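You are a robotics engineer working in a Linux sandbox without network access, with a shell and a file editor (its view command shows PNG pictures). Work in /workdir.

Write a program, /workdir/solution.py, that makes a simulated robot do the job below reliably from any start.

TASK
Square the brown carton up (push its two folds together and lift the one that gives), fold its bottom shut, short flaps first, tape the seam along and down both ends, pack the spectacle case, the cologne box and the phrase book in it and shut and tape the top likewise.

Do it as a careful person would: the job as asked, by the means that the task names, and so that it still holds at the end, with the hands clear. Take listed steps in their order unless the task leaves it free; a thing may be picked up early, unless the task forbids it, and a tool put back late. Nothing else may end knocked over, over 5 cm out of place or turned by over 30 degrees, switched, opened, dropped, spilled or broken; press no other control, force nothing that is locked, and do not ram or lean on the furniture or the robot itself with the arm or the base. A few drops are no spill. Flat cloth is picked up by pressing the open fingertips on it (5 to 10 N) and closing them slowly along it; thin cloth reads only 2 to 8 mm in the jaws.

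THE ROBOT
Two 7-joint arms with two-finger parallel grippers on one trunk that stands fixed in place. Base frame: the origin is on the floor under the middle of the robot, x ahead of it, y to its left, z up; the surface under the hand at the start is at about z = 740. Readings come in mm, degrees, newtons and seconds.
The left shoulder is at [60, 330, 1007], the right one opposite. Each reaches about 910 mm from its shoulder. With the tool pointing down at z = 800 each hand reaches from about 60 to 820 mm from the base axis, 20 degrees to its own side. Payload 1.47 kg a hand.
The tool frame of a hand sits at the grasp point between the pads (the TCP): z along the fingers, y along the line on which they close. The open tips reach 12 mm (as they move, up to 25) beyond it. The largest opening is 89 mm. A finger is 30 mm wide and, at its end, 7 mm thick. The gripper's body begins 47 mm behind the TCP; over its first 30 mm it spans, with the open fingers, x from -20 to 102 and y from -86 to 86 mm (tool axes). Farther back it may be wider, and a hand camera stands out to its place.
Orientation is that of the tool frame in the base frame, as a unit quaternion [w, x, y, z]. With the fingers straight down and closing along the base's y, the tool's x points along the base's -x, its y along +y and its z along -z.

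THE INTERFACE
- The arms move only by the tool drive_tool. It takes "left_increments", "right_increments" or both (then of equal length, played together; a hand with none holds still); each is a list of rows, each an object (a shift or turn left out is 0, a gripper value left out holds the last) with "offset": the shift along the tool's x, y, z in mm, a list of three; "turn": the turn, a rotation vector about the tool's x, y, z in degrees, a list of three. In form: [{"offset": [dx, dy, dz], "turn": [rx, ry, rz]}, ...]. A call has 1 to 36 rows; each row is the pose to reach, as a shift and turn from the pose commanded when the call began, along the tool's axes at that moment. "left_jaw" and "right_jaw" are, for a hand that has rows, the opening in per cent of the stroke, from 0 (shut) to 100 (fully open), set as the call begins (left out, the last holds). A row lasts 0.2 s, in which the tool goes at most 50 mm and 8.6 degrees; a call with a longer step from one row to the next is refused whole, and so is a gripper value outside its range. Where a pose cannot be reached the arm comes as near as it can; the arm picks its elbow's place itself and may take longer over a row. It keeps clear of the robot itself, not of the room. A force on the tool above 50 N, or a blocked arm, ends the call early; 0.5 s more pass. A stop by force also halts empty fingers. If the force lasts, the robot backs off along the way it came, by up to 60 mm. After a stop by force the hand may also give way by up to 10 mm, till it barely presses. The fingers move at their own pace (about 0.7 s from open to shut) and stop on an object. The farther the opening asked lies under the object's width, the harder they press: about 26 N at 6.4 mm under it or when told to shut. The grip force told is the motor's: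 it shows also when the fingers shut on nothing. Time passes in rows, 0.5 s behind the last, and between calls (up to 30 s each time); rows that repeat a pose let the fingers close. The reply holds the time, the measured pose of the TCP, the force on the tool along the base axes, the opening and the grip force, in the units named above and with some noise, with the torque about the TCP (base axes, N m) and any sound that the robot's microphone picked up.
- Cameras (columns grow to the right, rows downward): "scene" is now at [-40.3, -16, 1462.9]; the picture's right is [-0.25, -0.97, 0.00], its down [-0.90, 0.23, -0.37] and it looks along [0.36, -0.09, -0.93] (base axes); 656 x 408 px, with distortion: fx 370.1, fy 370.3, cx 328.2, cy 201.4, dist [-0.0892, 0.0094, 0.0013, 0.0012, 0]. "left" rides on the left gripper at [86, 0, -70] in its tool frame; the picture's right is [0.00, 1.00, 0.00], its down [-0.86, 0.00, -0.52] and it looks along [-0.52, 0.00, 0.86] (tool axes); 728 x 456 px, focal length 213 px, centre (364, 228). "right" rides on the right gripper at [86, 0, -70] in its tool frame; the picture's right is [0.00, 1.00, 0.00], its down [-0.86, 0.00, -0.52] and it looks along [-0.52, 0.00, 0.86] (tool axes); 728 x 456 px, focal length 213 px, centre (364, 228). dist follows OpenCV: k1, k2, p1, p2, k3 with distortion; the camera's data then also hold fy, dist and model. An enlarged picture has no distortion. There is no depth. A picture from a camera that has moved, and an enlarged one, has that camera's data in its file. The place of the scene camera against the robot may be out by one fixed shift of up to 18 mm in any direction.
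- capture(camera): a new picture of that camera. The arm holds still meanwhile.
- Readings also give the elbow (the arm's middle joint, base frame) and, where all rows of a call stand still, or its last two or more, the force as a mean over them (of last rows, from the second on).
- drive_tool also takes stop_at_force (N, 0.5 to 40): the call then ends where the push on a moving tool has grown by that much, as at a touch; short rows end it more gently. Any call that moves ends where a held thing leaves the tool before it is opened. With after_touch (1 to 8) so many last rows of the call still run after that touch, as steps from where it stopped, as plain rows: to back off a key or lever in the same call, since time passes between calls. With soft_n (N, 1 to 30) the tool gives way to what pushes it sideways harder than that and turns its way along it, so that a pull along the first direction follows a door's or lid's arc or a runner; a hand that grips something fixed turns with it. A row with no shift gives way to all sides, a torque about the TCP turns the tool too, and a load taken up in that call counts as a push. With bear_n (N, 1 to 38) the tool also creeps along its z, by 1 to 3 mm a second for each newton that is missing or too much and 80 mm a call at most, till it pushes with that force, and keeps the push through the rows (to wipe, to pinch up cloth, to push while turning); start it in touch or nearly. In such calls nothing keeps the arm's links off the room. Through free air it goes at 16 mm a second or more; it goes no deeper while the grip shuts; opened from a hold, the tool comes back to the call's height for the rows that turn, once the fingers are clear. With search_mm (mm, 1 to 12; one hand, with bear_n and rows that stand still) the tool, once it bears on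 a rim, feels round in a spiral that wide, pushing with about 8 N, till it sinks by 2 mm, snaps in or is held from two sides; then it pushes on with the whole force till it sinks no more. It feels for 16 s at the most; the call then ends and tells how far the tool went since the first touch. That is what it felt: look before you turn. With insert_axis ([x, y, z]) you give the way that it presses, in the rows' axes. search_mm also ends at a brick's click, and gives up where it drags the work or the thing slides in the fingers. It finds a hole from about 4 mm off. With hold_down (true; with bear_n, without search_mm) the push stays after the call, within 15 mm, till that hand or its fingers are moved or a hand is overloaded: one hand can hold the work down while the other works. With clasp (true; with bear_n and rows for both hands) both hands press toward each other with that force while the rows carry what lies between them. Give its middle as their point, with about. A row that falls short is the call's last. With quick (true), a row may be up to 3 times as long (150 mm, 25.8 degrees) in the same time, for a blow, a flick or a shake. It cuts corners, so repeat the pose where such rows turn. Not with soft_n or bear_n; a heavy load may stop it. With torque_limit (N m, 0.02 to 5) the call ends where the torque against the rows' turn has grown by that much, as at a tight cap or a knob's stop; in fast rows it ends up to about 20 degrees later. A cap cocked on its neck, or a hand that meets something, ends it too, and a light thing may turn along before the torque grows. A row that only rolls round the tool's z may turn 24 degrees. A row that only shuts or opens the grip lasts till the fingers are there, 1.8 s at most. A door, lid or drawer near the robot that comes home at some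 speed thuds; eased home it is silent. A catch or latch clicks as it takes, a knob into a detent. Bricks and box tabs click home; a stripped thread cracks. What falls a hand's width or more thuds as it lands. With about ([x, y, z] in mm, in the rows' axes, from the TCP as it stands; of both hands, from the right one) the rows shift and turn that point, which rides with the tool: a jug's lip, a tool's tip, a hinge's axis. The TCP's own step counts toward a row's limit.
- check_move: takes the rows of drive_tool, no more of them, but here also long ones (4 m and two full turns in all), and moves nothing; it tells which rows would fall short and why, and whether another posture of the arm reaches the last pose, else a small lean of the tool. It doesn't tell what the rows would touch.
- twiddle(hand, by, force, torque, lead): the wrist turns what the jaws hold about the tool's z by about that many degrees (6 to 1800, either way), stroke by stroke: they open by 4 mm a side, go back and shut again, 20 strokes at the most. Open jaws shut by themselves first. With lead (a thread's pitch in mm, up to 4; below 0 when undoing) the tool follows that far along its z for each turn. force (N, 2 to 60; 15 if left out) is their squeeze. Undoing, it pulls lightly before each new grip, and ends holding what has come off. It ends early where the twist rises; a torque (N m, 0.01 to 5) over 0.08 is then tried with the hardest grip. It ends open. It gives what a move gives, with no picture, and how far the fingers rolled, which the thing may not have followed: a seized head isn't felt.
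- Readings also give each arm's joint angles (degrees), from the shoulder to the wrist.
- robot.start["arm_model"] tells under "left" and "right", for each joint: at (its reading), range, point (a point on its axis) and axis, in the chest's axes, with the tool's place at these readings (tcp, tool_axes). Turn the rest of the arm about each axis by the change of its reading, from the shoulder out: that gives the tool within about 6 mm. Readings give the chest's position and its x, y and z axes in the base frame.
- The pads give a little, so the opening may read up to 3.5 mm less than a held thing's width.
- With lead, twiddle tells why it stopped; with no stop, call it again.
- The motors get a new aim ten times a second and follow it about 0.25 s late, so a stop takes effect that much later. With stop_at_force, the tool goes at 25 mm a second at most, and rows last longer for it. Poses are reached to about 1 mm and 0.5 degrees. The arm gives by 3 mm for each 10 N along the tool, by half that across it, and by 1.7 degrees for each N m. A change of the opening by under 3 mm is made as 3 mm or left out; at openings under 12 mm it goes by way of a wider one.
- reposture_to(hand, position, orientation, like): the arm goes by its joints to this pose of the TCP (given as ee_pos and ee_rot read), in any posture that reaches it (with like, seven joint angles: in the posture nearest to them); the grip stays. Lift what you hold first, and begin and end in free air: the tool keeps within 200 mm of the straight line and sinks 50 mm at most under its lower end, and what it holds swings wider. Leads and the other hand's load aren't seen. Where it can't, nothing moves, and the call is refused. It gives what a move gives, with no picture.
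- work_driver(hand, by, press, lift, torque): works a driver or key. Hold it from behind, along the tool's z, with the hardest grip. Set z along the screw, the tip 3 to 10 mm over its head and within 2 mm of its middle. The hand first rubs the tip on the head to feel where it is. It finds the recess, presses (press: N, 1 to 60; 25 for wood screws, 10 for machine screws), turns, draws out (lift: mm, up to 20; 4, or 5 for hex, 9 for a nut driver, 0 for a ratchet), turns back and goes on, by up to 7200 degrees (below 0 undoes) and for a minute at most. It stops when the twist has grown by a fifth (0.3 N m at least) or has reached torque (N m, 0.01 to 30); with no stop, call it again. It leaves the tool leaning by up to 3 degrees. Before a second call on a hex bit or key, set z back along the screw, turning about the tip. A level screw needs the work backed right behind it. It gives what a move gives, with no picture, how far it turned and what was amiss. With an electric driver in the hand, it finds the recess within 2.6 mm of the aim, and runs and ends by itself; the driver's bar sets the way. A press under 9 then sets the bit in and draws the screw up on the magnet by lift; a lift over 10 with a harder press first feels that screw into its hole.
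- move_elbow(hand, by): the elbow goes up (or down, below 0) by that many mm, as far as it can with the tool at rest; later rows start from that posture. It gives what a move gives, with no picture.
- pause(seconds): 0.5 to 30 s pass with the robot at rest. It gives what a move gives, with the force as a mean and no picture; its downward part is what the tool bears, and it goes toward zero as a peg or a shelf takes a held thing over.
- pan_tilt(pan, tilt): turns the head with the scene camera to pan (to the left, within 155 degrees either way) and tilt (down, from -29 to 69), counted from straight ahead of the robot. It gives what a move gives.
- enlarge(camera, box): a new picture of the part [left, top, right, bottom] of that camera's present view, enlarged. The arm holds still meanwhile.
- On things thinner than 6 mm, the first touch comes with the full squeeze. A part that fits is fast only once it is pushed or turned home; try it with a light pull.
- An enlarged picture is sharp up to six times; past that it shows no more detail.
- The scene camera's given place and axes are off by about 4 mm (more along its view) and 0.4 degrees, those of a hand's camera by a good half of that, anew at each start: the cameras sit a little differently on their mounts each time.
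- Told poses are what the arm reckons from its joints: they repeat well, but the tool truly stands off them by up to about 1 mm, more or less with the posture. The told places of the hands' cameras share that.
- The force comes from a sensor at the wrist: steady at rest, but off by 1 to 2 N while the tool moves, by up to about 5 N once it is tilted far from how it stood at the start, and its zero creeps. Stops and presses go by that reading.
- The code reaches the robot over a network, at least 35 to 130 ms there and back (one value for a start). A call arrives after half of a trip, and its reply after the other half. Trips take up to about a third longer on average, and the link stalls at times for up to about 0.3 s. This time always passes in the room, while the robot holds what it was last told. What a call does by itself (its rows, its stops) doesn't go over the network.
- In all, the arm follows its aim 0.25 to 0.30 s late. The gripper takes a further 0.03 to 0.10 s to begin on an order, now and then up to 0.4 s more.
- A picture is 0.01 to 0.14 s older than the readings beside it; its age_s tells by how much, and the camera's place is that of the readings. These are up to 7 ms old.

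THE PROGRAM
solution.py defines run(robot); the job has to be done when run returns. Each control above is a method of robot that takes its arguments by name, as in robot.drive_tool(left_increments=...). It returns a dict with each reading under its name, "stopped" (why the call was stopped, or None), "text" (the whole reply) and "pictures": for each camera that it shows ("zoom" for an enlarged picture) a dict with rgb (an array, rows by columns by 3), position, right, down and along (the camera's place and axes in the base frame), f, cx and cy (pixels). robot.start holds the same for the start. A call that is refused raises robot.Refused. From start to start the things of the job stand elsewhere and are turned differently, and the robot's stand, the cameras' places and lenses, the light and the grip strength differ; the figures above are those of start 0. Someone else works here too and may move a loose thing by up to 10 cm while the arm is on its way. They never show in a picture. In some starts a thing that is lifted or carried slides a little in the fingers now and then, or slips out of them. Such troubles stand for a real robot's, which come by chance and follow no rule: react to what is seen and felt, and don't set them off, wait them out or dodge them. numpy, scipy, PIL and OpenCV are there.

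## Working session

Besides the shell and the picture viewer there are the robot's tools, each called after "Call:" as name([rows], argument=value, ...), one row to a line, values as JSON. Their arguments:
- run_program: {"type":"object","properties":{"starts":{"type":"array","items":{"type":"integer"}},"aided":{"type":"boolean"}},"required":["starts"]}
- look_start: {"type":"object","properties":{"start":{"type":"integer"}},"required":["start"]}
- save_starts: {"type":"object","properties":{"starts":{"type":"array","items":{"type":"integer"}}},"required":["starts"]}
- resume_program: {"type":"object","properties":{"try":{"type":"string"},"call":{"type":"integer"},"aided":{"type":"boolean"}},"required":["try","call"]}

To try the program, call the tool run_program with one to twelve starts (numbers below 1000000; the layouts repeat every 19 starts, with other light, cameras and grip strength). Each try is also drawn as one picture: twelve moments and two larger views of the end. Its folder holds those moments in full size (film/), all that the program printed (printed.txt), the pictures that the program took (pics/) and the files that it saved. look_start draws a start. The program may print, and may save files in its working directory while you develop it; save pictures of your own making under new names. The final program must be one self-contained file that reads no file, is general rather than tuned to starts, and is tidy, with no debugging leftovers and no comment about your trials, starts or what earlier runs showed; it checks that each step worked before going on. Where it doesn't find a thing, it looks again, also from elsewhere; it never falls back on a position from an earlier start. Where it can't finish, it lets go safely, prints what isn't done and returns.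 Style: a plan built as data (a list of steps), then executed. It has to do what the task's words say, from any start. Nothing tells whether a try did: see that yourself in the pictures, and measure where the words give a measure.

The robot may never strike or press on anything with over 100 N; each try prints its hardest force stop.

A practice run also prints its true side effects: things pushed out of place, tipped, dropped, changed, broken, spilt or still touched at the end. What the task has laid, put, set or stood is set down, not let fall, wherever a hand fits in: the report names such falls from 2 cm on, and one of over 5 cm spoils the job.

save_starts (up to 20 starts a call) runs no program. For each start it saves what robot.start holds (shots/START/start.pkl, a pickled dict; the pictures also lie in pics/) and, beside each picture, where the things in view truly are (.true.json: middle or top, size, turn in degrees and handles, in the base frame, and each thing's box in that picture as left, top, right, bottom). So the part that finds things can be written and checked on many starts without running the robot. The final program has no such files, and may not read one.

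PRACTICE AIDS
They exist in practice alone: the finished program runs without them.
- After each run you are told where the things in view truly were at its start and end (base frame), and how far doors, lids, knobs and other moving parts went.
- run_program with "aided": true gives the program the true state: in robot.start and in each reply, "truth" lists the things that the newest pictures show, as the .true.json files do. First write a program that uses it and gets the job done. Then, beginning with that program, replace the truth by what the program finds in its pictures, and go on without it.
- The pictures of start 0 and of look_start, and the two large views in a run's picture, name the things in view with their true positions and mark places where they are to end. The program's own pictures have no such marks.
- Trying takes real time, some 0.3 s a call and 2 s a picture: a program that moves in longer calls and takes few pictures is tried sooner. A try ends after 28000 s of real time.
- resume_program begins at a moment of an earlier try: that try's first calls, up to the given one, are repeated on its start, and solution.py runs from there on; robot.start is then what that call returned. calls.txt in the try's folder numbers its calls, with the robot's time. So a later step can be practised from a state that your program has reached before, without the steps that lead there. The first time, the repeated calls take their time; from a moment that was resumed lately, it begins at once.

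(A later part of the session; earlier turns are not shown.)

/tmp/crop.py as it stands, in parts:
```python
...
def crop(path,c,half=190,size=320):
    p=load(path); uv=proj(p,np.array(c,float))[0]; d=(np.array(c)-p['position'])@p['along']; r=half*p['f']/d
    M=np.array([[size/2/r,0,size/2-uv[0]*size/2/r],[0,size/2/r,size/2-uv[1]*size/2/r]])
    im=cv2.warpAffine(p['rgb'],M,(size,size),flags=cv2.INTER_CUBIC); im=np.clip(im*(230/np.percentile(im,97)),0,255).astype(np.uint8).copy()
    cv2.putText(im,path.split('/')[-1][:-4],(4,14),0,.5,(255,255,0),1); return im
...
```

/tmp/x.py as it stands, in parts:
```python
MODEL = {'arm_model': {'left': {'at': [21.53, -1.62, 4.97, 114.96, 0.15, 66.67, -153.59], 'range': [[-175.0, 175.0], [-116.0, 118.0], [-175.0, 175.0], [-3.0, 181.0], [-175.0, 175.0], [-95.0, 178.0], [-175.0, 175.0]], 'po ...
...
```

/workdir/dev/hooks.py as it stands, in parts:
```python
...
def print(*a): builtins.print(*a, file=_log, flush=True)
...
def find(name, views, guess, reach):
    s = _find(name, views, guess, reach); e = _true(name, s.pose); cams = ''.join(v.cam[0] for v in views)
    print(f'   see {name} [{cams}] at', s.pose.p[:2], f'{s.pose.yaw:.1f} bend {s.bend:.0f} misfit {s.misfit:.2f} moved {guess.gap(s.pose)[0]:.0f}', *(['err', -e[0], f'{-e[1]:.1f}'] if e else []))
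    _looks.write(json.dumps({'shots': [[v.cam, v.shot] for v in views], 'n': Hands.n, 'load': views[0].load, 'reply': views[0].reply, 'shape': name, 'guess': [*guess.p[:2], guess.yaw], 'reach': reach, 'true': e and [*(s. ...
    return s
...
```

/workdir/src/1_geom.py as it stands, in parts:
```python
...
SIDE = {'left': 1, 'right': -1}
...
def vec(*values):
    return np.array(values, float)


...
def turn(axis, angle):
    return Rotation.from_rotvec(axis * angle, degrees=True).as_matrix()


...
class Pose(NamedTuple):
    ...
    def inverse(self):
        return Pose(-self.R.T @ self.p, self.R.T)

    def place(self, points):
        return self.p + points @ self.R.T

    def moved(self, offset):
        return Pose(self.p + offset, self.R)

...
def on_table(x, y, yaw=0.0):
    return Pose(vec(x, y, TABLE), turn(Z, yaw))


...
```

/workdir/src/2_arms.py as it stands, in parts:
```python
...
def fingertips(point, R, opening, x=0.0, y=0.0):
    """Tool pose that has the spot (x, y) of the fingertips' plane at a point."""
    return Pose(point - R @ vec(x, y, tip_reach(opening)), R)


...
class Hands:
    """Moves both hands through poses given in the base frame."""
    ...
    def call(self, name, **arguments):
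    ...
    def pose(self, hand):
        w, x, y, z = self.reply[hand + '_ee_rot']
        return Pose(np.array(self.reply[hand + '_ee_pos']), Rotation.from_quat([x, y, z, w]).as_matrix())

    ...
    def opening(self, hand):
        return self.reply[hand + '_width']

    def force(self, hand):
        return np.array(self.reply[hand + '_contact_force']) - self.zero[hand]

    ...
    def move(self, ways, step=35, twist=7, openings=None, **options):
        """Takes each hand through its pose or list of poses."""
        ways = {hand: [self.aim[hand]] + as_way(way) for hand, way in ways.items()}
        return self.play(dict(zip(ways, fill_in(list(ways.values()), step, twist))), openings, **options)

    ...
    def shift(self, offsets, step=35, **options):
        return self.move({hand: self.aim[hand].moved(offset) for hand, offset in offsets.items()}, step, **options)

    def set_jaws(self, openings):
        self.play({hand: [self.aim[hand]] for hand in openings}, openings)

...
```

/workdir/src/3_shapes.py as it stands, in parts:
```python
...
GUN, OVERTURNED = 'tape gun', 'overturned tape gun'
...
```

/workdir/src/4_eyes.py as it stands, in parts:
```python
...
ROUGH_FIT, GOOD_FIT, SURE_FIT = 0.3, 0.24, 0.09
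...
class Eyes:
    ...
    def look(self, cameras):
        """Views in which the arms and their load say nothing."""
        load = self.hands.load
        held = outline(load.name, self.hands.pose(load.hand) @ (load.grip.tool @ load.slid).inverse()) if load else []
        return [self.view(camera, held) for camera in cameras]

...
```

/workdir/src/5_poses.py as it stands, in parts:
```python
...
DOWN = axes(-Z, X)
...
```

View /tmp/s.png

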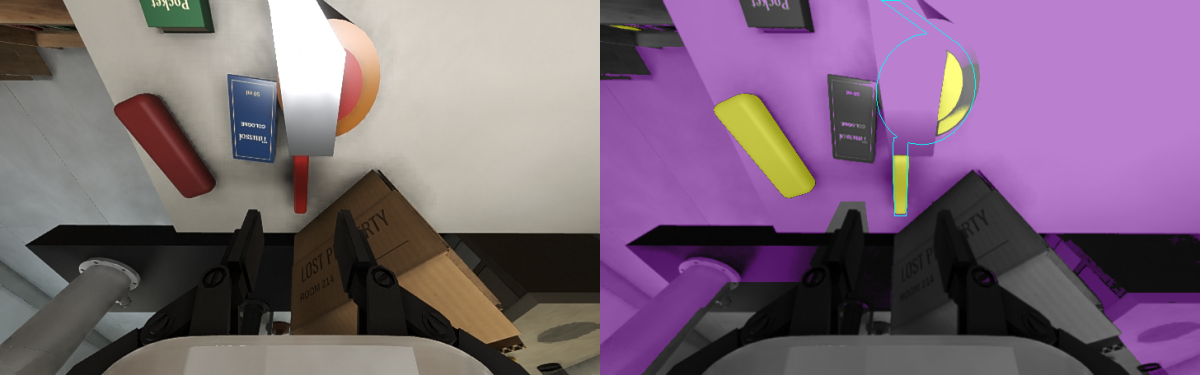

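```bash
cd /workdir; dev/do <<'E'
sub(J,"""        for _ in range(4):
            sighting = find(name, self.eyes.look(hover(guess)), guess, 140)""","""        for good_enough in (GOOD_FIT, GOOD_FIT, GOOD_FIT, ROUGH_FIT):
            sighting = find(name, self.eyes.look(hover(guess)), guess, 140)""")
sub(J,"if sighting.misfit < GOOD_FIT and distance < 15","if sighting.misfit < good_enough and distance < 15")
E
n=$(grep -n "INJECT" runs/085_start173/log.txt | head -1 | cut -d: -f1); sed -n "$n,\$p" runs/085_start173/log.txt | cut -c1-150 | grep -v "see spec\|see colo\|see phra\|its belly\|its back\|its roll\| q \[\|see bottom\|misfit 1.00\|misfit 0.[4-9]" | head -60; sed -n '/^def tail_grips/,/^def /p;/^def laying_out/,/^def /p;/^def by_the_far/,/^def /p' src/5_poses.py
```

```text
INJECT tape gun at [ 375 -387 1135] call 169
   168 >> heard: thud
   at ['lay_strip:1525', 'follow:1183', 'move:404', '_play2:1905', 'set_jaws:414', '_play2:1907', 'play:362', 'check_load:392'] call 169
Could not tape the bottom: the tape gun slipped out of the fingers.
   see tape gun [s] at [ 533. -547.] -31.5 bend -0 misfit 0.02 moved 233 err [ 4.6 -4.2] 0.5
pack fault 0.30353227713551895
   see tape gun [r] at [ 529.4 -546.1] -31.8 bend -0 misfit 0.02 moved 4 err [ 1.5 -3. ] 0.2
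   217 >> stopped in row 13 (right hand): the held thing left the tool; the commanded pose is now the measured one
   at ['recover:1701', 'retrieve_gun:1687', 'lay_out:1631', 'move:404', '_play2:1907', 'play:362', 'check_load:392'] call 217
Could not tape the bottom: the tape gun slipped out of the fingers.
   see tape gun [s] at [475.8  34.8] 75.6 bend 0 misfit 0.27 moved 757 err [ 45.9 156.2] 11.6
   see overturned tape gun [s] at [ 476.3 -337.3] -77.8 bend -0 misfit 0.38 moved 423 err [ 286.3 -164.3] 1.2
   see tape gun [s] at [469.2  36.1] 77.4 bend 2 misfit 0.20 moved 760 err [ 43.4 154.9] 13.4
   see overturned tape gun [s] at [ 476.6 -343. ] -78.6 bend 0 misfit 0.33 moved 418 err [ 286.6 -170. ] 0.4
   see tape gun [l] at [ 288.3 -300.6] -113.7 bend 0 misfit 0.25 moved 578 err [45.1 54.8] 2.3
   see overturned tape gun [l] at [422.9 -37.2] 25.5 bend 0 misfit 0.18 moved 710 err [232.9 135.8] 104.5
   see tape gun [r] at [ 143.2 -229.1] -154.8 bend -0 misfit 0.18 moved 736 err [-53.4  31.7] -38.8
   see overturned tape gun [r] at [ 341.9 -213.2] 1.7 bend 11 misfit 0.15 moved 604 err [151.4 -40.2] 80.7
pack fault 53.33816340876507
pack fault 0.04679733228444924
seated at -5.953413283596888
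   see tape gun [s] at [ 391.4 -625. ] -30.1 bend 0 misfit 0.05 moved 338 err [ 2.2 -5.6] 2.9
   see overturned tape gun [s] at [ 219.3 -498.2] 125.9 bend -0 misfit 0.38 moved 537 err [  28.8 -326.2] 204.9
   see tape gun [s] at [ 392.4 -625. ] -30.1 bend -0 misfit 0.05 moved 337 err [ 3.  -5.6] 2.9
   see overturned tape gun [s] at [ 209.2 -508.6] 133.2 bend 6 misfit 0.39 moved 543 err [  18.7 -336.6] 212.2
   see tape gun [s] at [ 392.8 -625.3] -29.7 bend 0 misfit 0.12 moved 336 err [ 2.9 -6.5] 3.3
   see overturned tape gun [s] at [ 220.2 -502.8] 130.8 bend 2 misfit 0.36 moved 535 err [  29.7 -330.8] 209.8
   see tape gun [s] at [ 390.8 -624.3] -30.9 bend 0 misfit 0.03 moved 339 err [ 3.2 -3.5] 2.1
   see tape gun [l] at [ 383.3 -622.9] -34.6 bend 0 misfit 0.08 moved 346 err [3.3 3.8] -1.6
   see overturned tape gun [l] at [  86.3 -543.8] 168.8 bend 6 misfit 0.29 moved 653 err [-104.2 -372.8] 247.8
   see tape gun [r] at [ 382.7 -625.6] -32.9 bend 0 misfit 0.04 moved 346 err [-0.8 -1.6] 0.1
pack fault 3.3121507887371315
   see tape gun [r] at [ 383.5 -624.3] -32.9 bend 0 misfit 0.04 moved 7 err [ 0.1 -0.2] 0.1
   see tape gun [r] at [ 461.5 -688.3] -32.8 bend 3 misfit 0.05 moved 1 err [-0.2 -1.4] 0.2
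pack fault 0.2786682770328317
   see tape gun [r] at [ 463.3 -689.6] -32.7 bend -0 misfit 0.02 moved 2 err [ 1.4 -2.8] 0.3
   388 >> stopped in row 14 (right hand): the held thing left the tool; the commanded pose is now the measured one
   at ['recover:1701', 'retrieve_gun:1687', 'lay_out:1631', 'move:404', '_play2:1907', 'play:362', 'check_load:392'] call 388
Could not tape the bottom: the tape gun slipped out of the fingers.
   see tape gun [s] at [397.4 -77.9] 84.7 bend 0 misfit 0.09 moved 685 err [ 34.4 163.8] 24.7
   see overturned tape gun [s] at [ 455.1 -409.4] -74.4 bend 2 misfit 0.37 moved 382 err [ 264.6 -239.4] 3.6
   see tape gun [s] at [398.6 -77. ] 85.0 bend 0 misfit 0.08 moved 686 err [ 36.2 164.4] 25.0
   see overturned tape gun [s] at [ 453.2 -401.1] -75.3 bend 0 misfit 0.39 moved 389 err [ 262.7 -231.1] 2.7
   see tape gun [s] at [391.  -79.1] 85.9 bend 0 misfit 0.11 moved 687 err [ 30.8 161.3] 25.9
   see tape gun [s] at [390.1 -73.4] 86.7 bend 0 misfit 0.10 moved 693 err [ 31.7 166.3] 26.7
   see overturned tape gun [s] at [ 463.6 -399. ] -72.2 bend -1 misfit 0.38 moved 384 err [ 273.1 -229. ] 5.8
   see overturned tape gun [l] at [ 218.9 -254.1] 87.8 bend 9 misfit 0.17 moved 661 err [ 28.4 -84.6] 165.8
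   see tape gun [r] at [ 278.1 -437.6] -84.2 bend -0 misfit 0.30 moved 508 err [13.9 86.2] 35.8
   see overturned tape gun [r] at [ 272.8 -180.1] 72.2 bend 5 misfit 0.36 moved 674 err [ 82.3 -10.6] 150.2
pack fault 0.09757940335674936
seated at -6.373661184724938
   see tape gun [s] at [ 366.6 -618.8] -47.1 bend 16 misfit 0.31 moved 363 err [ 4.1 -4.9] 1.9
   see tape gun [s] at [ 393.3 -606.5] -33.2 bend 0 misfit 0.35 moved 339 err [ -0.7 -11.1] 15.8
   see tape gun [s] at [ 359.1 -621.7] -49.5 bend 0 misfit 0.31 moved 370 err [ 2.3 -5.6] -0.5
   see tape gun [s] at [ 380.9 -613.1] -40.2 bend 0 misfit 0.21 moved 350 err [ 2.2 -7.4] 8.8
   see tape gun [l] at [ 358.3 -613.6] -50.0 bend 0 misfit 0.05 moved 372 err [2.8 3. ] -1.0
   see overturned tape gun [l] at [  94.9 -468.8] 156.8 bend 2 misfit 0.31 moved 664 err [ -96.6 -300.8] 234.8
   see tape gun [r] at [ 358.  -615.7] -48.0 bend 0 misfit 0.03 moved 372 err [-2.3 -0.9] 1.0
pack fault 20.91944035942735
   see tape gun [r] at [ 358.3 -616.1] -48.5 bend 0 misfit 0.05 moved 0 err [-0.8 -0.8] 0.5
def tail_grips(name):
    """Grips on the handle's very end, about which the gun swings down when it is lifted."""
    tail = vec(-266, 33.8 if name == GUN else -33.8, 3)
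    tools = [fingertips(tail, turn(Z, yaw) @ DOWN, 20) for yaw in (0, 180)]
    return [Grip(tool, tool.moved(vec(90, 0, 170)), 22, 50, 0, firm=False) for tool in tools]


def roll_grips(name):
def laying_out(slope, upright):
    """Holding the tail of the gun, which stands aslant on its nose; upright is the tool's orientation once it lies."""
    tail = Pose(ROLLER * X, turn(Y, slope)).place(vec(-278, 33.8, 24))
    return fingertips(tail, turn(Y, -min(60, 1.2 * slope)) @ upright, 20)


def by_the_far_side(first, last):
def by_the_far_side(first, last):
    """A way between two upright tool poses on which the camera swings round where the wrist has its range."""
    return [first, Pose((first.p + last.p) / 2, turn(Z, (first.yaw + last.yaw) / 2) @ DOWN), last]


def carrying_gun(along, height):
```

```bash
cd /workdir; sed -n 208,219p runs/085_start173/calls.txt | cut -c1-160; cat > /tmp/x_tail.py <<'E'
def run(robot):
    robot.start={**robot.start,**MODEL}
    h=Hands(robot)
    for k in SIDE: print(k,h.pose(k).p,h.pose(k).yaw,h.opening(k),h.reply[k+'_finger_force'])
    for i in range(9):
        h.shift({'right':(80 if i<2 else 20)*Z},20)
        r=h.call('capture',camera='right')
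        t=[t for t in r['truth'] if 'gun' in t['name']]
        print(h.pose('right').p,h.opening('right'),h.reply['right_finger_force'],h.force('right'),h.reply['right_torque'],[(h.pose('right').inverse().place(np.array(x['centre'])),x['tilt']) for x in t])
E
dev/bx /tmp/x_tail.py 173
```

```text
208 372.9 s check_move
209 373.7 s drive_tool
210 375.3 s drive_tool
211 375.4 s capture
212 376.5 s drive_tool
213 377.6 s pause
214 386.1 s drive_tool
215 387.3 s drive_tool
216 388.5 s drive_tool
217 391.5 s drive_tool
218 398.0 s drive_tool
219 399.8 s reposture_to
```

Call:
resume_program(try="085_start173", call=216, aided=true)

```text
start 173: the program ran to its end; ended at 400 s after 19 calls; force stops 0; side effects: lost carton back top is still touched; lost carton front top is still touched; picture: runs/089_start173/film.png
truly, at the start (base frame, mm): brown carton middle [458.0, -249.0, 742.0], turned -92.0 degrees; spectacle case middle [412.0, 34.0, 757.0], turned -180.0 degrees; brown carton inside top [416.0, -247.0, 813.0], turned -92.0 degrees; cologne box middle [402.0, -61.0, 758.0], turned -86.0 degrees; phrase book middle [602.0, 9.0, 753.0], turned 153.0 degrees; brown carton back wall middle [452.0, -388.0, 751.0], turned to 178.0 degrees (shut 90.0, open 0.0); brown carton back top flap middle [536.0, -392.0, 751.0], turned to 0.0 degrees (shut 90.0, open 0.0); brown carton back bottom flap middle [368.0, -385.0, 751.0], turned to 0.0 degrees (shut 90.0, open 0.0); red tape gun middle [587.0, -620.0, 769.0], turned -5.0 degrees; brown carton front top flap middle [541.0, -252.0, 742.0], turned to 0.0 degrees (shut 90.0, open 0.0); brown carton left wall middle [459.0, -213.0, 748.0], turned to 2.0 degrees (shut 90.0, open 0.0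); brown carton front bottom flap middle [374.0, -245.0, 742.0], turned to 0.0 degrees (shut 90.0, open 0.0); brown carton left bottom flap middle [379.0, -210.0, 748.0], turned to 0.0 degrees (shut 90.0, open 0.0); brown carton left top flap middle [539.0, -217.0, 748.0], turned to 0.0 degrees (shut 90.0, open 0.0); carton leaflet middle [799.0, -283.0, 873.0], turned -84.0 degrees; grey paperback book middle [780.0, 270.0, 1055.0], turned -84.0 degrees
truly, at the end (base frame, mm): brown carton middle [181.0, -103.0, 859.0], turned -170.0 degrees; spectacle case middle [412.0, 34.0, 757.0], turned -180.0 degrees; cologne box middle [402.0, -61.0, 758.0], turned -86.0 degrees; phrase book middle [602.0, 9.0, 753.0], turned 153.0 degrees; brown carton back bottom flap middle [194.0, -218.0, 929.0], turned to 52.9 degrees (shut 90.0, open 0.0); brown carton left bottom flap middle [260.0, -161.0, 900.0], turned to 95.4 degrees (shut 90.0, open 0.0); brown carton back wall middle [199.0, -246.0, 859.0], turned to 92.8 degrees (shut 90.0, open 0.0); brown carton front bottom flap middle [185.0, -131.0, 929.0], turned to 51.3 degrees (shut 90.0, open 0.0); brown carton left wall middle [295.0, -157.0, 859.0], turned to 87.2 degrees (shut 90.0, open 0.0); red tape gun middle [383.0, -242.0, 789.0], turned -110.0 degrees; brown carton right bottom flap middle [120.0, -188.0, 901.0], turned to 93.9 degrees (shut 90.0, open 0.0); brown carton back top flap middle [199.0, -246.0, 775.0], turned to 0.3 degrees (shut 90.0, open 0.0); brown carton right wall middle [84.0, -193.0, 859.0], turned to 87.2 degrees (shut 90.0, open 0.0); brown carton left top flap middle [295.0, -157.0, 779.0], turned to 0.0 degrees (shut 90.0, open 0.0); brown carton right top flap middle [85.0, -193.0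, 779.0], turned to 0.6 degrees (shut 90.0, open 0.0)
truly, parts that move: brown carton back wall turns from 90 (shut) to 0 (open) degrees: 178 at the start, 53.3 to 178 on the way, 92.8 at the end; brown carton back top flap turns from 90 (shut) to 0 (open) degrees: 0 at the start, 0 to 4.3 on the way, 0.3 at the end; brown carton back bottom flap turns from 90 (shut) to 0 (open) degrees: 0 at the start, 0 to 90.4 on the way, 52.9 at the end; brown carton front top flap turns from 90 (shut) to 0 (open) degrees: 0 at the start, -1.3 to 1.5 on the way, 0.9 at the end; brown carton left wall turns from 90 (shut) to 0 (open) degrees: 2 at the start, 2 to 126.7 on the way, 87.2 at the end; brown carton front bottom flap turns from 90 (shut) to 0 (open) degrees: 0 at the start, 0 to 88.1 on the way, 51.3 at the end; brown carton left bottom flap turns from 90 (shut) to 0 (open) degrees: 0 at the start, 0 to 162.7 on the way, 95.4 at the end; brown carton left top flap turns from 90 (shut) to 0 (open) degrees: 0 at the start, 0 to 0 on the way, 0 at the end
```

```bash
cd /workdir; cat runs/089_start173/log.txt | cut -c1-220; python3 dev/pic.py 89 3 400 2>&1 | tail -1; ls runs/089_start173/pics | head -30
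```

```text
left [ 229.8  539.8 1129.9] -0.0004583662360948803 88.7 0.1
right [ 320.2 -377.3  813.5] -31.907007770939398 22.0 28.2
[ 320.7 -377.8  893.3] 22.0 28.1 [-0.4  0.6 -0.7] [-0.21, 0.11, -0.02] [(array([115.9, -18.3,  59. ]), 29)]
[ 319.5 -377.   972.8] 22.0 27.7 [-0.1  0.6 -1.8] [-0.08, 0.24, -0.01] [(array([ 91.4, -19.1,  97.6]), 54)]
[ 319.8 -376.8  992.8] 22.0 27.7 [ 0.1  0.3 -1.5] [-0.14, 0.21, -0.01] [(array([ 77.1, -18.6, 108.8]), 63)]
[ 319.1 -376.9 1012.9] 22.0 27.9 [-0.1  0.3 -3.8] [-0.03, 0.22, 0.0] [(array([ 56.9, -18.5, 120.8]), 76)]
   9 >> stopped in row 1 (right hand): the held thing left the tool; the commanded pose is now the measured one
[ 320.5 -377.3 1033.7] 0.0 22.6 [ 0.5  0.2 -0.2] [-0.03, 0.08, 0.01] [(array([ -17.6, -147.2,  245.2]), 90)]
[ 320.  -377.1 1053.4] 0.0 23.1 [ 0.3  0.1 -0.5] [-0.02, 0.04, 0.0] [(array([ -17. , -147.2,  264.9]), 90)]
[ 319.8 -377.4 1074. ] 0.0 22.5 [0.5 0.5 0. ] [-0.06, 0.07, 0.0] [(array([ -16.9, -147.5,  285.5]), 90)]
[ 320.  -377.2 1093.7] 0.0 22.7 [0.4 0.3 0. ] [-0.03, 0.06, 0.0] [(array([ -16.5, -147.2,  305.2]), 90)]
[ 319.7 -377.1 1113.7] 0.0 22.7 [-0.1 -0.1 -0.1] [0.03, -0.01, 0.0] [(array([ -16.4, -147.2,  325.2]), 90)]
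9 ['253_right', '255_right', '258_right', '260_right', '263_right', '265_right', '267_right', '269_right', '271_right']
253_right.json
253_right.png
255_right.json
255_right.png
258_right.json
258_right.png
260_right.json
260_right.png
263_right.json
263_right.png
265_right.json
265_right.png
267_right.json
267_right.png
269_right.json
269_right.png
271_right.json
271_right.png
```

```bash
cd /workdir; python3 - <<'E'
from PIL import Image
ims=[Image.open(f'/workdir/runs/089_start173/pics/{n}_right.png').crop((234,130,494,400)).resize((390,405)) for n in (253,258,260)]
o=Image.new('RGB',(390*3,405))
for i,m in enumerate(ims): o.paste(m,(390*i,0))
o.save('/tmp/s.png')
E
sed -n '/^GUN_/p;/^ *def gun_parts/,/^$/p' src/3_shapes.py; grep -n "294" src/*.py
```

```text
GUN_HUB, GUN_HANDLE = gun_disc(36.7, [54]), block((-294, -164), (23.8, 43.8), (15, 44))
GUN_ROLL = gun_disc(53.5, [5, 54])
GUN_TAPE = [np.array([vec(*corner, z) for corner in corners for z in (6, 54)])
GUN_PLATE = np.array([(-181, 17, 2), (-181, 76, 2), (-73, 76, 2), (0, 20, 2), (10, 0, 2), (0, -10, 2)])
GUN_OUTLINE = [np.vstack([gun_disc(54, [0, 56]), block((-14, 14), (-14, 28), (0, 58))]), GUN_HANDLE]
src/3_shapes.py:56:GUN_HUB, GUN_HANDLE = gun_disc(36.7, [54]), block((-294, -164), (23.8, 43.8), (15, 44))
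```

View /tmp/s.png

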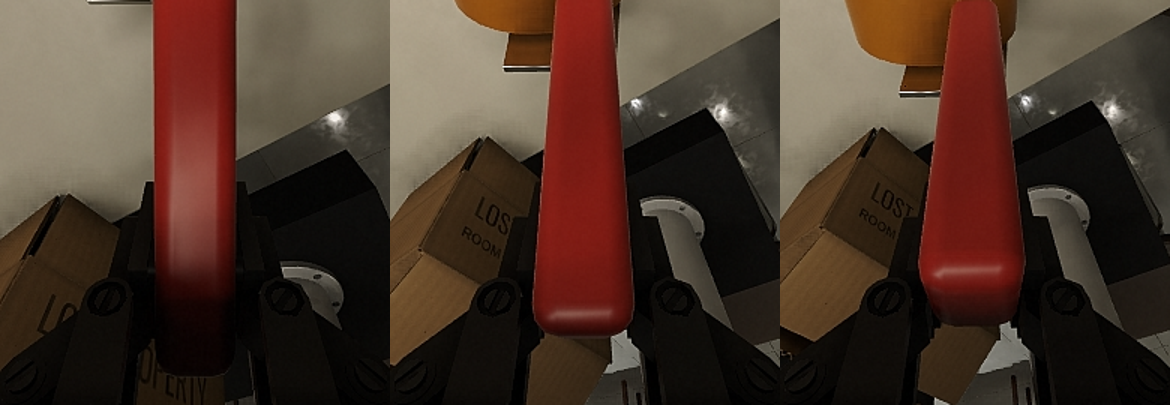

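```bash
cd /workdir; grep -n "TAPING_GRIP\b" -B6 -A3 src/5_poses.py | head -40; cat > /tmp/x_tail.py <<'E'
def run(robot):
    robot.start={**robot.start,**MODEL}
    h=Hands(robot)
    def gun():
        r=h.call('capture',camera='right'); return [t for t in r['truth'] if 'gun' in t['name']][0]
    for z,dyaw,tilt in [(3,0,0),(3,3,0),(3,-3,0),(14,0,0),(22,0,0),(28,0,0),(12,0,30),(14,0,45)]:
        t=gun(); G=on_table(*t['centre'][:2],t['yaw'])@Pose(vec(141.5,-50.2,0),np.eye(3))
        tool=G@fingertips(vec(-266+tilt*.4,33.8,z),turn(Z,dyaw)@turn(Y,-tilt)@DOWN,20)
        h.move({'right':[tool.moved(90*Z),tool]},20,openings={'right':50}); h.set_jaws({'right':0})
        out=[]
        for a in (25,50,68):
            rows=[]
            for b in np.linspace(a-20,a,5):
                nose=G@Pose(12*X,turn(Y,b))@Pose(-12*X,np.eye(3))@G.inverse()
                rows.append(Pose((nose@tool).p,G.R@turn(Y,min(b,tilt))@G.R.T@tool.R))
            h.move({'right':rows},20); t=gun(); c=h.pose('right').inverse().place(np.array(t['centre']))
            rel=np.radians(t['tilt']+tilt-min(a,tilt)); out.append((t['tilt'],(c[[0,2]]-124.5*vec(np.cos(rel),np.sin(rel))).round().tolist(),h.opening('right')))
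        print(z,dyaw,tilt,out)
        rows=[Pose((G@Pose(12*X,turn(Y,b))@Pose(-12*X,np.eye(3))@G.inverse()@tool).p,G.R@turn(Y,min(b,tilt))@G.R.T@tool.R) for b in np.linspace(68,4,14)]
        h.move({'right':rows},20); h.set_jaws({'right':50}); h.move({'right':Pose(tool.p+150*Z,G.R@DOWN)},20)
E
dev/bx /tmp/x_tail.py 173
```

```text
106-    tools = [fingertips(top_of(name), turn(Z, heading - thing.yaw) @ turn(Y, -lean) @ DOWN, 0, -FINGER_HALF_WIDTH)
107-             for heading in range(-90, 91, 45) for lean in (0, 35)]
108-    return [Grip(tool, tool @ STILL.moved(-110 * Z), 0, 0, 0) for tool in tools]
109-
110-
111-GRIP_IN_GUN = Pose(vec(-197, 33.8, 31.5), axes(X - Z, X + Z))
112:TAPING_GRIP = Grip(GRIP_IN_GUN, GRIP_IN_GUN.moved(130 * Z), 22, 62, 0)
113-GRIP_AT_ROLLER = GRIP_IN_GUN.moved(-28.5 * Z)
114-# The roller's place along the carton when it touches an end wall, and how far down that wall it goes.
115-AT_WALL, TAIL = HALF_LENGTH + HALF_BOARD + ROLLER, 44.0
```

Call:
resume_program(try="085_start173", call=213, aided=true)

```text
start 173: the program crashed; ended at 505 s after 74 calls; force stops 0; side effects: lost carton back top is still touched; lost carton front top is still touched; picture: runs/090_start173/film.png
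truly, at the start (base frame, mm): brown carton middle [458.0, -249.0, 742.0], turned -92.0 degrees; spectacle case middle [412.0, 34.0, 757.0], turned -180.0 degrees; brown carton inside top [416.0, -247.0, 813.0], turned -92.0 degrees; cologne box middle [402.0, -61.0, 758.0], turned -86.0 degrees; phrase book middle [602.0, 9.0, 753.0], turned 153.0 degrees; brown carton back wall middle [452.0, -388.0, 751.0], turned to 178.0 degrees (shut 90.0, open 0.0); brown carton back top flap middle [536.0, -392.0, 751.0], turned to 0.0 degrees (shut 90.0, open 0.0); brown carton back bottom flap middle [368.0, -385.0, 751.0], turned to 0.0 degrees (shut 90.0, open 0.0); red tape gun middle [587.0, -620.0, 769.0], turned -5.0 degrees; brown carton front top flap middle [541.0, -252.0, 742.0], turned to 0.0 degrees (shut 90.0, open 0.0); brown carton left wall middle [459.0, -213.0, 748.0], turned to 2.0 degrees (shut 90.0, open 0.0); brown carton front bottom flap middle [374.0, -245.0, 742.0], turned to 0.0 degrees (shut 90.0, open 0.0); brown carton left bottom flap middle [379.0, -210.0, 748.0], turned to 0.0 degrees (shut 90.0, open 0.0); brown carton left top flap middle [539.0, -217.0, 748.0], turned to 0.0 degrees (shut 90.0, open 0.0); carton leaflet middle [799.0, -283.0, 873.0], turned -84.0 degrees; grey paperback book middle [780.0, 270.0, 1055.0], turned -84.0 degrees
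truly, at the end (base frame, mm): brown carton middle [181.0, -102.0, 859.0], turned -170.0 degrees; spectacle case middle [412.0, 34.0, 757.0], turned -180.0 degrees; brown carton inside top [194.0, -173.0, 901.0], turned -170.0 degrees; cologne box middle [402.0, -61.0, 758.0], turned -86.0 degrees; phrase book middle [602.0, 9.0, 753.0], turned 153.0 degrees; red tape gun middle [445.0, -441.0, 769.0], turned -27.0 degrees; brown carton back wall middle [199.0, -245.0, 859.0], turned to 92.8 degrees (shut 90.0, open 0.0); brown carton back top flap middle [199.0, -244.0, 775.0], turned to 0.3 degrees (shut 90.0, open 0.0); brown carton back bottom flap middle [194.0, -217.0, 929.0], turned to 52.9 degrees (shut 90.0, open 0.0); brown carton left wall middle [296.0, -155.0, 859.0], turned to 87.2 degrees (shut 90.0, open 0.0); brown carton left bottom flap middle [260.0, -160.0, 900.0], turned to 95.4 degrees (shut 90.0, open 0.0); brown carton left top flap middle [296.0, -155.0, 779.0], turned to 0.0 degrees (shut 90.0, open 0.0); brown carton right bottom flap middle [120.0, -187.0, 901.0], turned to 93.9 degrees (shut 90.0, open 0.0); brown carton front bottom flap middle [186.0, -130.0, 929.0], turned to 51.2 degrees (shut 90.0, open 0.0); brown carton right wall middle [85.0, -192.0, 859.0], turned to 87.2 degrees (shut 90.0, open 0.0); brown carton right top flap middle [85.0, -191.0, 779.0], turned to 0.6 degrees (shut 90.0, open 0.0)
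truly, parts that move: brown carton back wall turns from 90 (shut) to 0 (open) degrees: 178 at the start, 53.3 to 178 on the way, 92.8 at the end; brown carton back top flap turns from 90 (shut) to 0 (open) degrees: 0 at the start, 0 to 4.3 on the way, 0.3 at the end; brown carton back bottom flap turns from 90 (shut) to 0 (open) degrees: 0 at the start, 0 to 90.4 on the way, 52.9 at the end; brown carton front top flap turns from 90 (shut) to 0 (open) degrees: 0 at the start, -1.3 to 1.5 on the way, 0.9 at the end; brown carton left wall turns from 90 (shut) to 0 (open) degrees: 2 at the start, 2 to 126.7 on the way, 87.2 at the end; brown carton front bottom flap turns from 90 (shut) to 0 (open) degrees: 0 at the start, 0 to 88.1 on the way, 51.2 at the end; brown carton left bottom flap turns from 90 (shut) to 0 (open) degrees: 0 at the start, 0 to 162.7 on the way, 95.4 at the end; brown carton left top flap turns from 90 (shut) to 0 (open) degrees: 0 at the start, 0 to 0 on the way, 0 at the end
Traceback (most recent call last):
  File "solution.py", line 1906, in run
    h.move({'right':[tool.moved(90*Z),tool]},20,openings={'right':50}); h.set_jaws({'right':0})
    ~~~~~~^^^^^^^^^^^^^^^^^^^^^^^^^^^^^^^^^^^^^^^^^^^^^^^^^^^^^^^^^^^^
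  File "solution.py", line 406, in move
    return self.play(dict(zip(ways, fill_in(list(ways.values()), step, twist))), openings, **options)
           ~~~~~~~~~^^^^^^^^^^^^^^^^^^^^^^^^^^^^^^^^^^^^^^^^^^^^^^^^^^^^^^^^^^^^^^^^^^^^^^^^^^^^^^^^^
  File "solution.py", line 371, in play
    raise Hindered(stop)
<run_path>.Hindered: a pose is out of reach
```

```bash
cd /workdir; cat runs/090_start173/log.txt | cut -c1-200
```

```text
3 0 0 [(26, [9.0, -1.0], 22.0), (52, [19.0, 1.0], 22.0), (69, [25.0, 3.0], 22.0)]
3 3 0 [(26, [9.0, -1.0], 22.0), (52, [18.0, -1.0], 22.0), (69, [24.0, 2.0], 22.0)]
3 -3 0 [(26, [9.0, -2.0], 22.0), (52, [19.0, -0.0], 22.0), (69, [26.0, 3.0], 22.0)]
14 0 0 [(25, [7.0, 11.0], 22.0), (49, [11.0, 14.0], 22.0), (63, [12.0, 16.0], 22.0)]
22 0 0 [(25, [2.0, 18.0], 22.0), (47, [3.0, 22.0], 22.0), (49, [3.0, 22.0], 22.0)]
28 0 0 [(25, [1.0, 24.0], 22.0), (46, [0.0, 26.0], 22.0), (48, [-1.0, 26.0], 22.0)]
   74 >> right hand out of reach, approached as far as the arm can: row 6 (row 6: joint 4 at its end (1 is at the shoulder); short by 17.0 mm and 1.0 degrees)
```

```bash
cd /workdir; sed -n 48,100p src/3_shapes.py; cat dev/x_flip.py; grep -o '"name": "red tape gun"[^}]*' runs/085_start175/truth.jsonl | tail -1 | cut -c1-300;  grep -o '"name": "red tape gun"[^}]*' runs/085_start176/truth.jsonl | sed -n 8p | cut -c1-300
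```

```text
def gun_disc(radius, heights):
    return np.array([vec(-105.3 + radius * c, 60.3 + radius * s, z)
                     for c, s in map(cos_sin, range(0, 360, 15)) for z in heights])


# The gun's frame lies under its roller, x pointing away from the handle.
GUN_HUB, GUN_HANDLE = gun_disc(36.7, [54]), block((-294, -164), (23.8, 43.8), (15, 44))
GUN_ROLL = gun_disc(53.5, [5, 54])
GUN_TAPE = [np.array([vec(*corner, z) for corner in corners for z in (6, 54)])
            for corners in ([(-11, -6), (-58, 85)], [(-11, -6), (6, -10), (10, 8), (-11, 22)])]
GUN_PLATE = np.array([(-181, 17, 2), (-181, 76, 2), (-73, 76, 2), (0, 20, 2), (10, 0, 2), (0, -10, 2)])
GUN_OUTLINE = [np.vstack([gun_disc(54, [0, 56]), block((-14, 14), (-14, 28), (0, 58))]), GUN_HANDLE]


def resting(pose, parts):
    """The pose, at the height where the lowest of these parts is on the table."""
    return pose.moved(-pose.place(np.vstack(parts))[:, 2].min() * Z)


# The ways in which the gun can come to rest.
LIES = {name: resting(turned(Y, pitch) @ turned(X, roll), GUN_OUTLINE) for name, pitch, roll in [
    (GUN, 0, 0), (OVERTURNED, -4, 180), (ON_BELLY, -7.4, 90), (ON_BACK, -21, -90), (ON_ROLL, 26, -90)]}


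class Shape(NamedTuple):
    colour: str
    parts: Callable        # its convex parts, given how far its springy crease is off the usual angle
    yaws: range = range(-30, 31, 15)
    cover: np.ndarray = None    # a plate that hides the parts from one side


def item_shape(item):
    length, width, height = item.size
    box = block((-length / 2, length / 2), (-width / 2, width / 2), (height - item.coloured, height))
    return Shape(item.colour, lambda bend: [box], range(0, 180, 30))


def fallen_gun_shape(lie):
    parts = [lie.place(part) for part in (GUN_ROLL, GUN_HANDLE, *GUN_TAPE)]
    return Shape(GUN_COLOURS, lambda bend: parts, range(0, 360, 20), lie.place(GUN_PLATE))


SHAPES = {
    'flat': Shape('card', lambda bend: carton_faces(-90, 2, (0, 0))),
    'tube': Shape('card', lambda bend: carton_faces(-90, 74 + bend, (0, 0))),
    'upended': Shape('card', lambda bend: carton_faces(0, bottom=(0, 0))),
    'bottom folded': Shape('card', lambda bend: carton_faces(0, bottom=(95, 52 + bend))),
    'bottom taped': Shape('card', lambda bend: carton_faces(0)),
    'on its side': Shape('card', lambda bend: carton_faces(90)),
    'open': Shape('card', lambda bend: carton_faces(180)),
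    'flared': Shape('card', lambda bend: carton_faces(180, top=(0, bend - 43))),
def gunpeek(job, tag):
    r = job.hands.call('capture', camera='scene'); t = [t for t in r.get('truth') or [] if 'gun' in t['name']]
    r = job.hands.call('capture', camera='right'); t += [t for t in r.get('truth') or [] if 'gun' in t['name']]
    h = job.hands
    print('   gun', tag, *([t[0]['centre'], t[0]['yaw'], t[0]['tilt'], 'in tool', h.pose('right').inverse().place(np.array(t[0]['centre']))] if t else []), 'F', h.force('right'), 'w', h.opening('right'), h.pose('right').p)
peek = lambda job, tag='': gunpeek(job, tag)
def exp(job):
    job.places[GUN] = job.things[GUN]; job.shape = 'bottom folded'; print('home', job.places[GUN].p, job.places[GUN].yaw)
    job.recover()
EXTRA.append(exp)
"name": "red tape gun", "centre": [431.0, -150.0, 767.0], "size": [307.0, 125.0, 58.0], "yaw": 0.0, "tilt": 176, "foot_top_z": [727.0, 808.0], "handles": [[338.0, -133.0, 761.0]]
"name": "red tape gun", "centre": [398.0, -566.0, 769.0], "size": [307.0, 125.0, 58.0], "yaw": 10.0, "tilt": 0, "foot_top_z": [740.0, 798.0], "handles": [[309.0, -600.0, 769.0]]
```

```bash
cd /workdir; dev/do <<'E'
sub(P,"""    tail = vec(-266, 33.8 if name == GUN else -33.8, 3)
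""","""    # The fingertips are level with the handle's underside: any lower, and it would swing out of the pads.
    tail = vec(-266, 33.8, 14) if name == GUN else vec(-266, -33.8, 3)
""")
E
dev/build from=85:4 s=173 to=4 extra=dev/x_flip.py
```

```text
resume 085_start173 143
```

Call:
resume_program(try="085_start173", call=213, aided=true)

```text
start 173: the program ran to its end; ended at 658 s after 233 calls; force stops 0; side effects: lost carton back top is still touched; lost carton front top is still touched; picture: runs/091_start173/film.png
truly, at the start (base frame, mm): brown carton middle [458.0, -249.0, 742.0], turned -92.0 degrees; spectacle case middle [412.0, 34.0, 757.0], turned -180.0 degrees; brown carton inside top [416.0, -247.0, 813.0], turned -92.0 degrees; cologne box middle [402.0, -61.0, 758.0], turned -86.0 degrees; phrase book middle [602.0, 9.0, 753.0], turned 153.0 degrees; brown carton back wall middle [452.0, -388.0, 751.0], turned to 178.0 degrees (shut 90.0, open 0.0); brown carton back top flap middle [536.0, -392.0, 751.0], turned to 0.0 degrees (shut 90.0, open 0.0); brown carton back bottom flap middle [368.0, -385.0, 751.0], turned to 0.0 degrees (shut 90.0, open 0.0); red tape gun middle [587.0, -620.0, 769.0], turned -5.0 degrees; brown carton front top flap middle [541.0, -252.0, 742.0], turned to 0.0 degrees (shut 90.0, open 0.0); brown carton left wall middle [459.0, -213.0, 748.0], turned to 2.0 degrees (shut 90.0, open 0.0); brown carton front bottom flap middle [374.0, -245.0, 742.0], turned to 0.0 degrees (shut 90.0, open 0.0); brown carton left bottom flap middle [379.0, -210.0, 748.0], turned to 0.0 degrees (shut 90.0, open 0.0); brown carton left top flap middle [539.0, -217.0, 748.0], turned to 0.0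 degrees (shut 90.0, open 0.0); carton leaflet middle [799.0, -283.0, 873.0], turned -84.0 degrees; grey paperback book middle [780.0, 270.0, 1055.0], turned -84.0 degrees
truly, at the end (base frame, mm): brown carton middle [180.0, -99.0, 859.0], turned -169.0 degrees; spectacle case middle [412.0, 34.0, 757.0], turned -180.0 degrees; brown carton inside top [193.0, -170.0, 901.0], turned -169.0 degrees; cologne box middle [402.0, -61.0, 758.0], turned -86.0 degrees; phrase book middle [602.0, 9.0, 753.0], turned 153.0 degrees; brown carton back bottom flap middle [195.0, -214.0, 929.0], turned to 52.9 degrees (shut 90.0, open 0.0); brown carton back wall middle [200.0, -242.0, 859.0], turned to 92.8 degrees (shut 90.0, open 0.0); brown carton right bottom flap middle [120.0, -185.0, 901.0], turned to 93.9 degrees (shut 90.0, open 0.0); brown carton left bottom flap middle [260.0, -155.0, 900.0], turned to 95.4 degrees (shut 90.0, open 0.0)
truly, parts that move: brown carton back wall turns from 90 (shut) to 0 (open) degrees: 178 at the start, 92.8 to 178 on the way, 92.8 at the end; brown carton back top flap turns from 90 (shut) to 0 (open) degrees: 0 at the start, 0 to 0.3 on the way, 0.3 at the end; brown carton back bottom flap turns from 90 (shut) to 0 (open) degrees: 0 at the start, 0 to 52.9 on the way, 52.9 at the end; brown carton front top flap turns from 90 (shut) to 0 (open) degrees: 0 at the start, 0 to 0.9 on the way, 0.8 at the end; brown carton left wall turns from 90 (shut) to 0 (open) degrees: 2 at the start, 2 to 87.2 on the way, 87.2 at the end; brown carton front bottom flap turns from 90 (shut) to 0 (open) degrees: 0 at the start, 0 to 51.3 on the way, 51.2 at the end; brown carton left bottom flap turns from 90 (shut) to 0 (open) degrees: 0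 at the start, 0 to 95.4 on the way, 95.4 at the end; brown carton left top flap turns from 90 (shut) to 0 (open) degrees: 0 at the start, 0 to 0 on the way, 0 at the end
```

```bash
cd /workdir; cat runs/091_start173/log.txt | cut -c1-170 | grep -v "see spec\|see colo\|see phra\|its belly\|its back\|its roll\| q \[\|misfit 1.00\|misfit 0.[4-9]" | head -50
```

```text
== 98 extra call 143 t 378
home [ 733.2 -687.5  740. ] -4.879994728355581
   see bottom folded [s] at [ 187.7 -176.2] -79.9 bend 3 misfit 0.03 moved 218 err [-1.8 -1.7] 0.1
   see bottom folded [s] at [ 189.5 -176. ] -80.6 bend 8 misfit 0.03 moved 216 err [ 0.  -1.5] -0.6
   see bottom folded [s] at [ 189.5 -176.5] -79.7 bend 13 misfit 0.03 moved 216 err [ 0. -2.] 0.3
   see bottom folded [s] at [ 188.8 -174.2] -80.6 bend 5 misfit 0.03 moved 217 err [-0.7  0.3] -0.6
   see bottom folded [l] at [ 189.4 -172.7] -82.4 bend 0 misfit 0.10 moved 218 err [-0.1  1.8] -2.4
   see tape gun [s] at [ 534.3 -545.7] -30.9 bend 0 misfit 0.02 moved 244 err [ 4.6 -4. ] 1.1
pack fault 0.2195726517654963
   see tape gun [r] at [ 529.1 -546.1] -31.8 bend 0 misfit 0.02 moved 5 err [ 1.3 -2.9] 0.2
   gun hangs [779.0, -639.0, 947.0] -5.0 63 in tool [-55.  -17.8 129.8] F [-0.1 -0.4 -3.8] w 22.0 [ 692.7 -649.5 1059.4]
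   gun touch [777.0, -640.0, 917.0] -5.0 63 in tool [-55.9 -17.  128.9] F [-0.2 -0.4 -4.4] w 22.0 [ 692.5 -649.9 1030.1]
   gun lies [600.0, -625.0, 774.0] -5.0 3 in tool [127.6 -17.7  18.6] F [ 0.7 -0.3 -0.3] w 22.0 [ 471.2 -631.5  791.4]
   at ['recover:1712', 'retrieve_gun:1700', 'roll:1309', 'approach_carton:1205', 'enter:1124', 'begin:513', 'require:36'] call 201
Could not extra: the right arm cannot get there.
   see bottom folded [s] at [ 189.3 -173.8] -80.3 bend 7 misfit 0.03 moved 1
   see bottom folded [s] at [ 188.5 -174.2] -79.3 bend 4 misfit 0.03 moved 0 err [-1.  -1.2] 0.7
   see bottom folded [s] at [ 189.1 -174.9] -79.6 bend 9 misfit 0.03 moved 1 err [-0.4 -1.9] 0.4
   see bottom folded [s] at [ 188.4 -172.6] -80.2 bend 5 misfit 0.03 moved 2
   see bottom folded [l] at [ 189.5 -171.5] -82.2 bend 2 misfit 0.10 moved 3
   see tape gun [s] at [ 745.  -688.6] -3.2 bend 0 misfit 0.02 moved 12
   see overturned tape gun [s] at [ 529.6 -654.8] 155.5 bend -0 misfit 0.36 moved 206 err [ 339.6 -482.3] 235.5
   at ['recover:1712', 'retrieve_gun:1700', 'roll:1309', 'approach_carton:1205', 'enter:1124', 'begin:513', 'require:36'] call 238
Could not extra: the right arm cannot get there.
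   see bottom folded [s] at [ 189.4 -171.6] -81.3 bend 9 misfit 0.04 moved 1 err [-0.6  0.9] -2.3
   see bottom folded [s] at [ 190.8 -172.2] -80.7 bend 10 misfit 0.04 moved 2 err [0.8 0.3] -1.7
   see bottom folded [s] at [ 190.1 -173.7] -80.1 bend 14 misfit 0.04 moved 2 err [ 0.1 -1.2] -1.1
   see bottom folded [s] at [ 188.6 -170.5] -81.9 bend 7 misfit 0.05 moved 2 err [-1.4  2. ] -2.9
   see bottom folded [l] at [ 189.3 -170. ] -83.3 bend 0 misfit 0.10 moved 3 err [-0.7  2. ] -4.3
   see tape gun [s] at [ 745.8 -689.7] -3.6 bend 0 misfit 0.02 moved 13
   see overturned tape gun [s] at [ 526.3 -654.9] 155.4 bend 0 misfit 0.36 moved 209 err [ 336.3 -482.9] 234.4
   at ['recover:1712', 'retrieve_gun:1700', 'roll:1309', 'approach_carton:1205', 'enter:1124', 'begin:513', 'require:36'] call 271
Could not extra: the right arm cannot get there.
   see bottom folded [s] at [ 189.8 -171.2] -80.2 bend 9 misfit 0.04 moved 1 err [-0.2  0.3] -1.2
   see bottom folded [s] at [ 189.7 -172.2] -80.3 bend 8 misfit 0.03 moved 1 err [-0.3 -0.7] -1.3
   see bottom folded [s] at [ 188.6 -173.4] -79.5 bend 7 misfit 0.03 moved 2 err [-1.4 -1.9] -0.5
   see bottom folded [s] at [ 190.3 -169.5] -80.9 bend 9 misfit 0.04 moved 3 err [0.3 2. ] -1.9
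   see bottom folded [l] at [ 189.6 -169.9] -82.1 bend 0 misfit 0.10 moved 3 err [-0.9  1.1] -3.1
   see tape gun [s] at [ 744.5 -692.8] -4.2 bend 4 misfit 0.02 moved 12
   see overturned tape gun [s] at [ 529.2 -655.1] 155.2 bend 0 misfit 0.35 moved 207 err [ 338.7 -484.1] 234.2
   at ['recover:1712', 'retrieve_gun:1700', 'roll:1309', 'approach_carton:1205', 'enter:1124', 'begin:513', 'require:36'] call 304
Could not extra: the right arm cannot get there.
   see bottom folded [s] at [ 189.2 -171.1] -80.0 bend 8 misfit 0.03 moved 1 err [-0.8 -0.1] -1.0
   see bottom folded [s] at [ 190.2 -172.4] -79.3 bend 6 misfit 0.03 moved 0 err [ 0.2 -1.4] -0.3
   see bottom folded [s] at [ 190.2 -172.8] -79.5 bend 12 misfit 0.03 moved 1 err [ 0.2 -1.8] -0.5
   see bottom folded [s] at [ 188.8 -169.6] -80.6 bend 6 misfit 0.05 moved 3 err [-1.2  1.4] -1.6
   see bottom folded [l] at [ 190.2 -169.1] -82.0 bend 1 misfit 0.10 moved 3 err [0.2 1.9] -3.0
   see tape gun [s] at [ 744.4 -688.4] -3.3 bend -0 misfit 0.03 moved 11
   see overturned tape gun [s] at [ 526.2 -654.4] 154.7 bend 0 misfit 0.36 moved 210 err [ 336.2 -483.4] 233.7
   at ['recover:1712', 'retrieve_gun:1700', 'roll:1309', 'approach_carton:1205', 'enter:1124', 'begin:513', 'require:36'] call 337
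```

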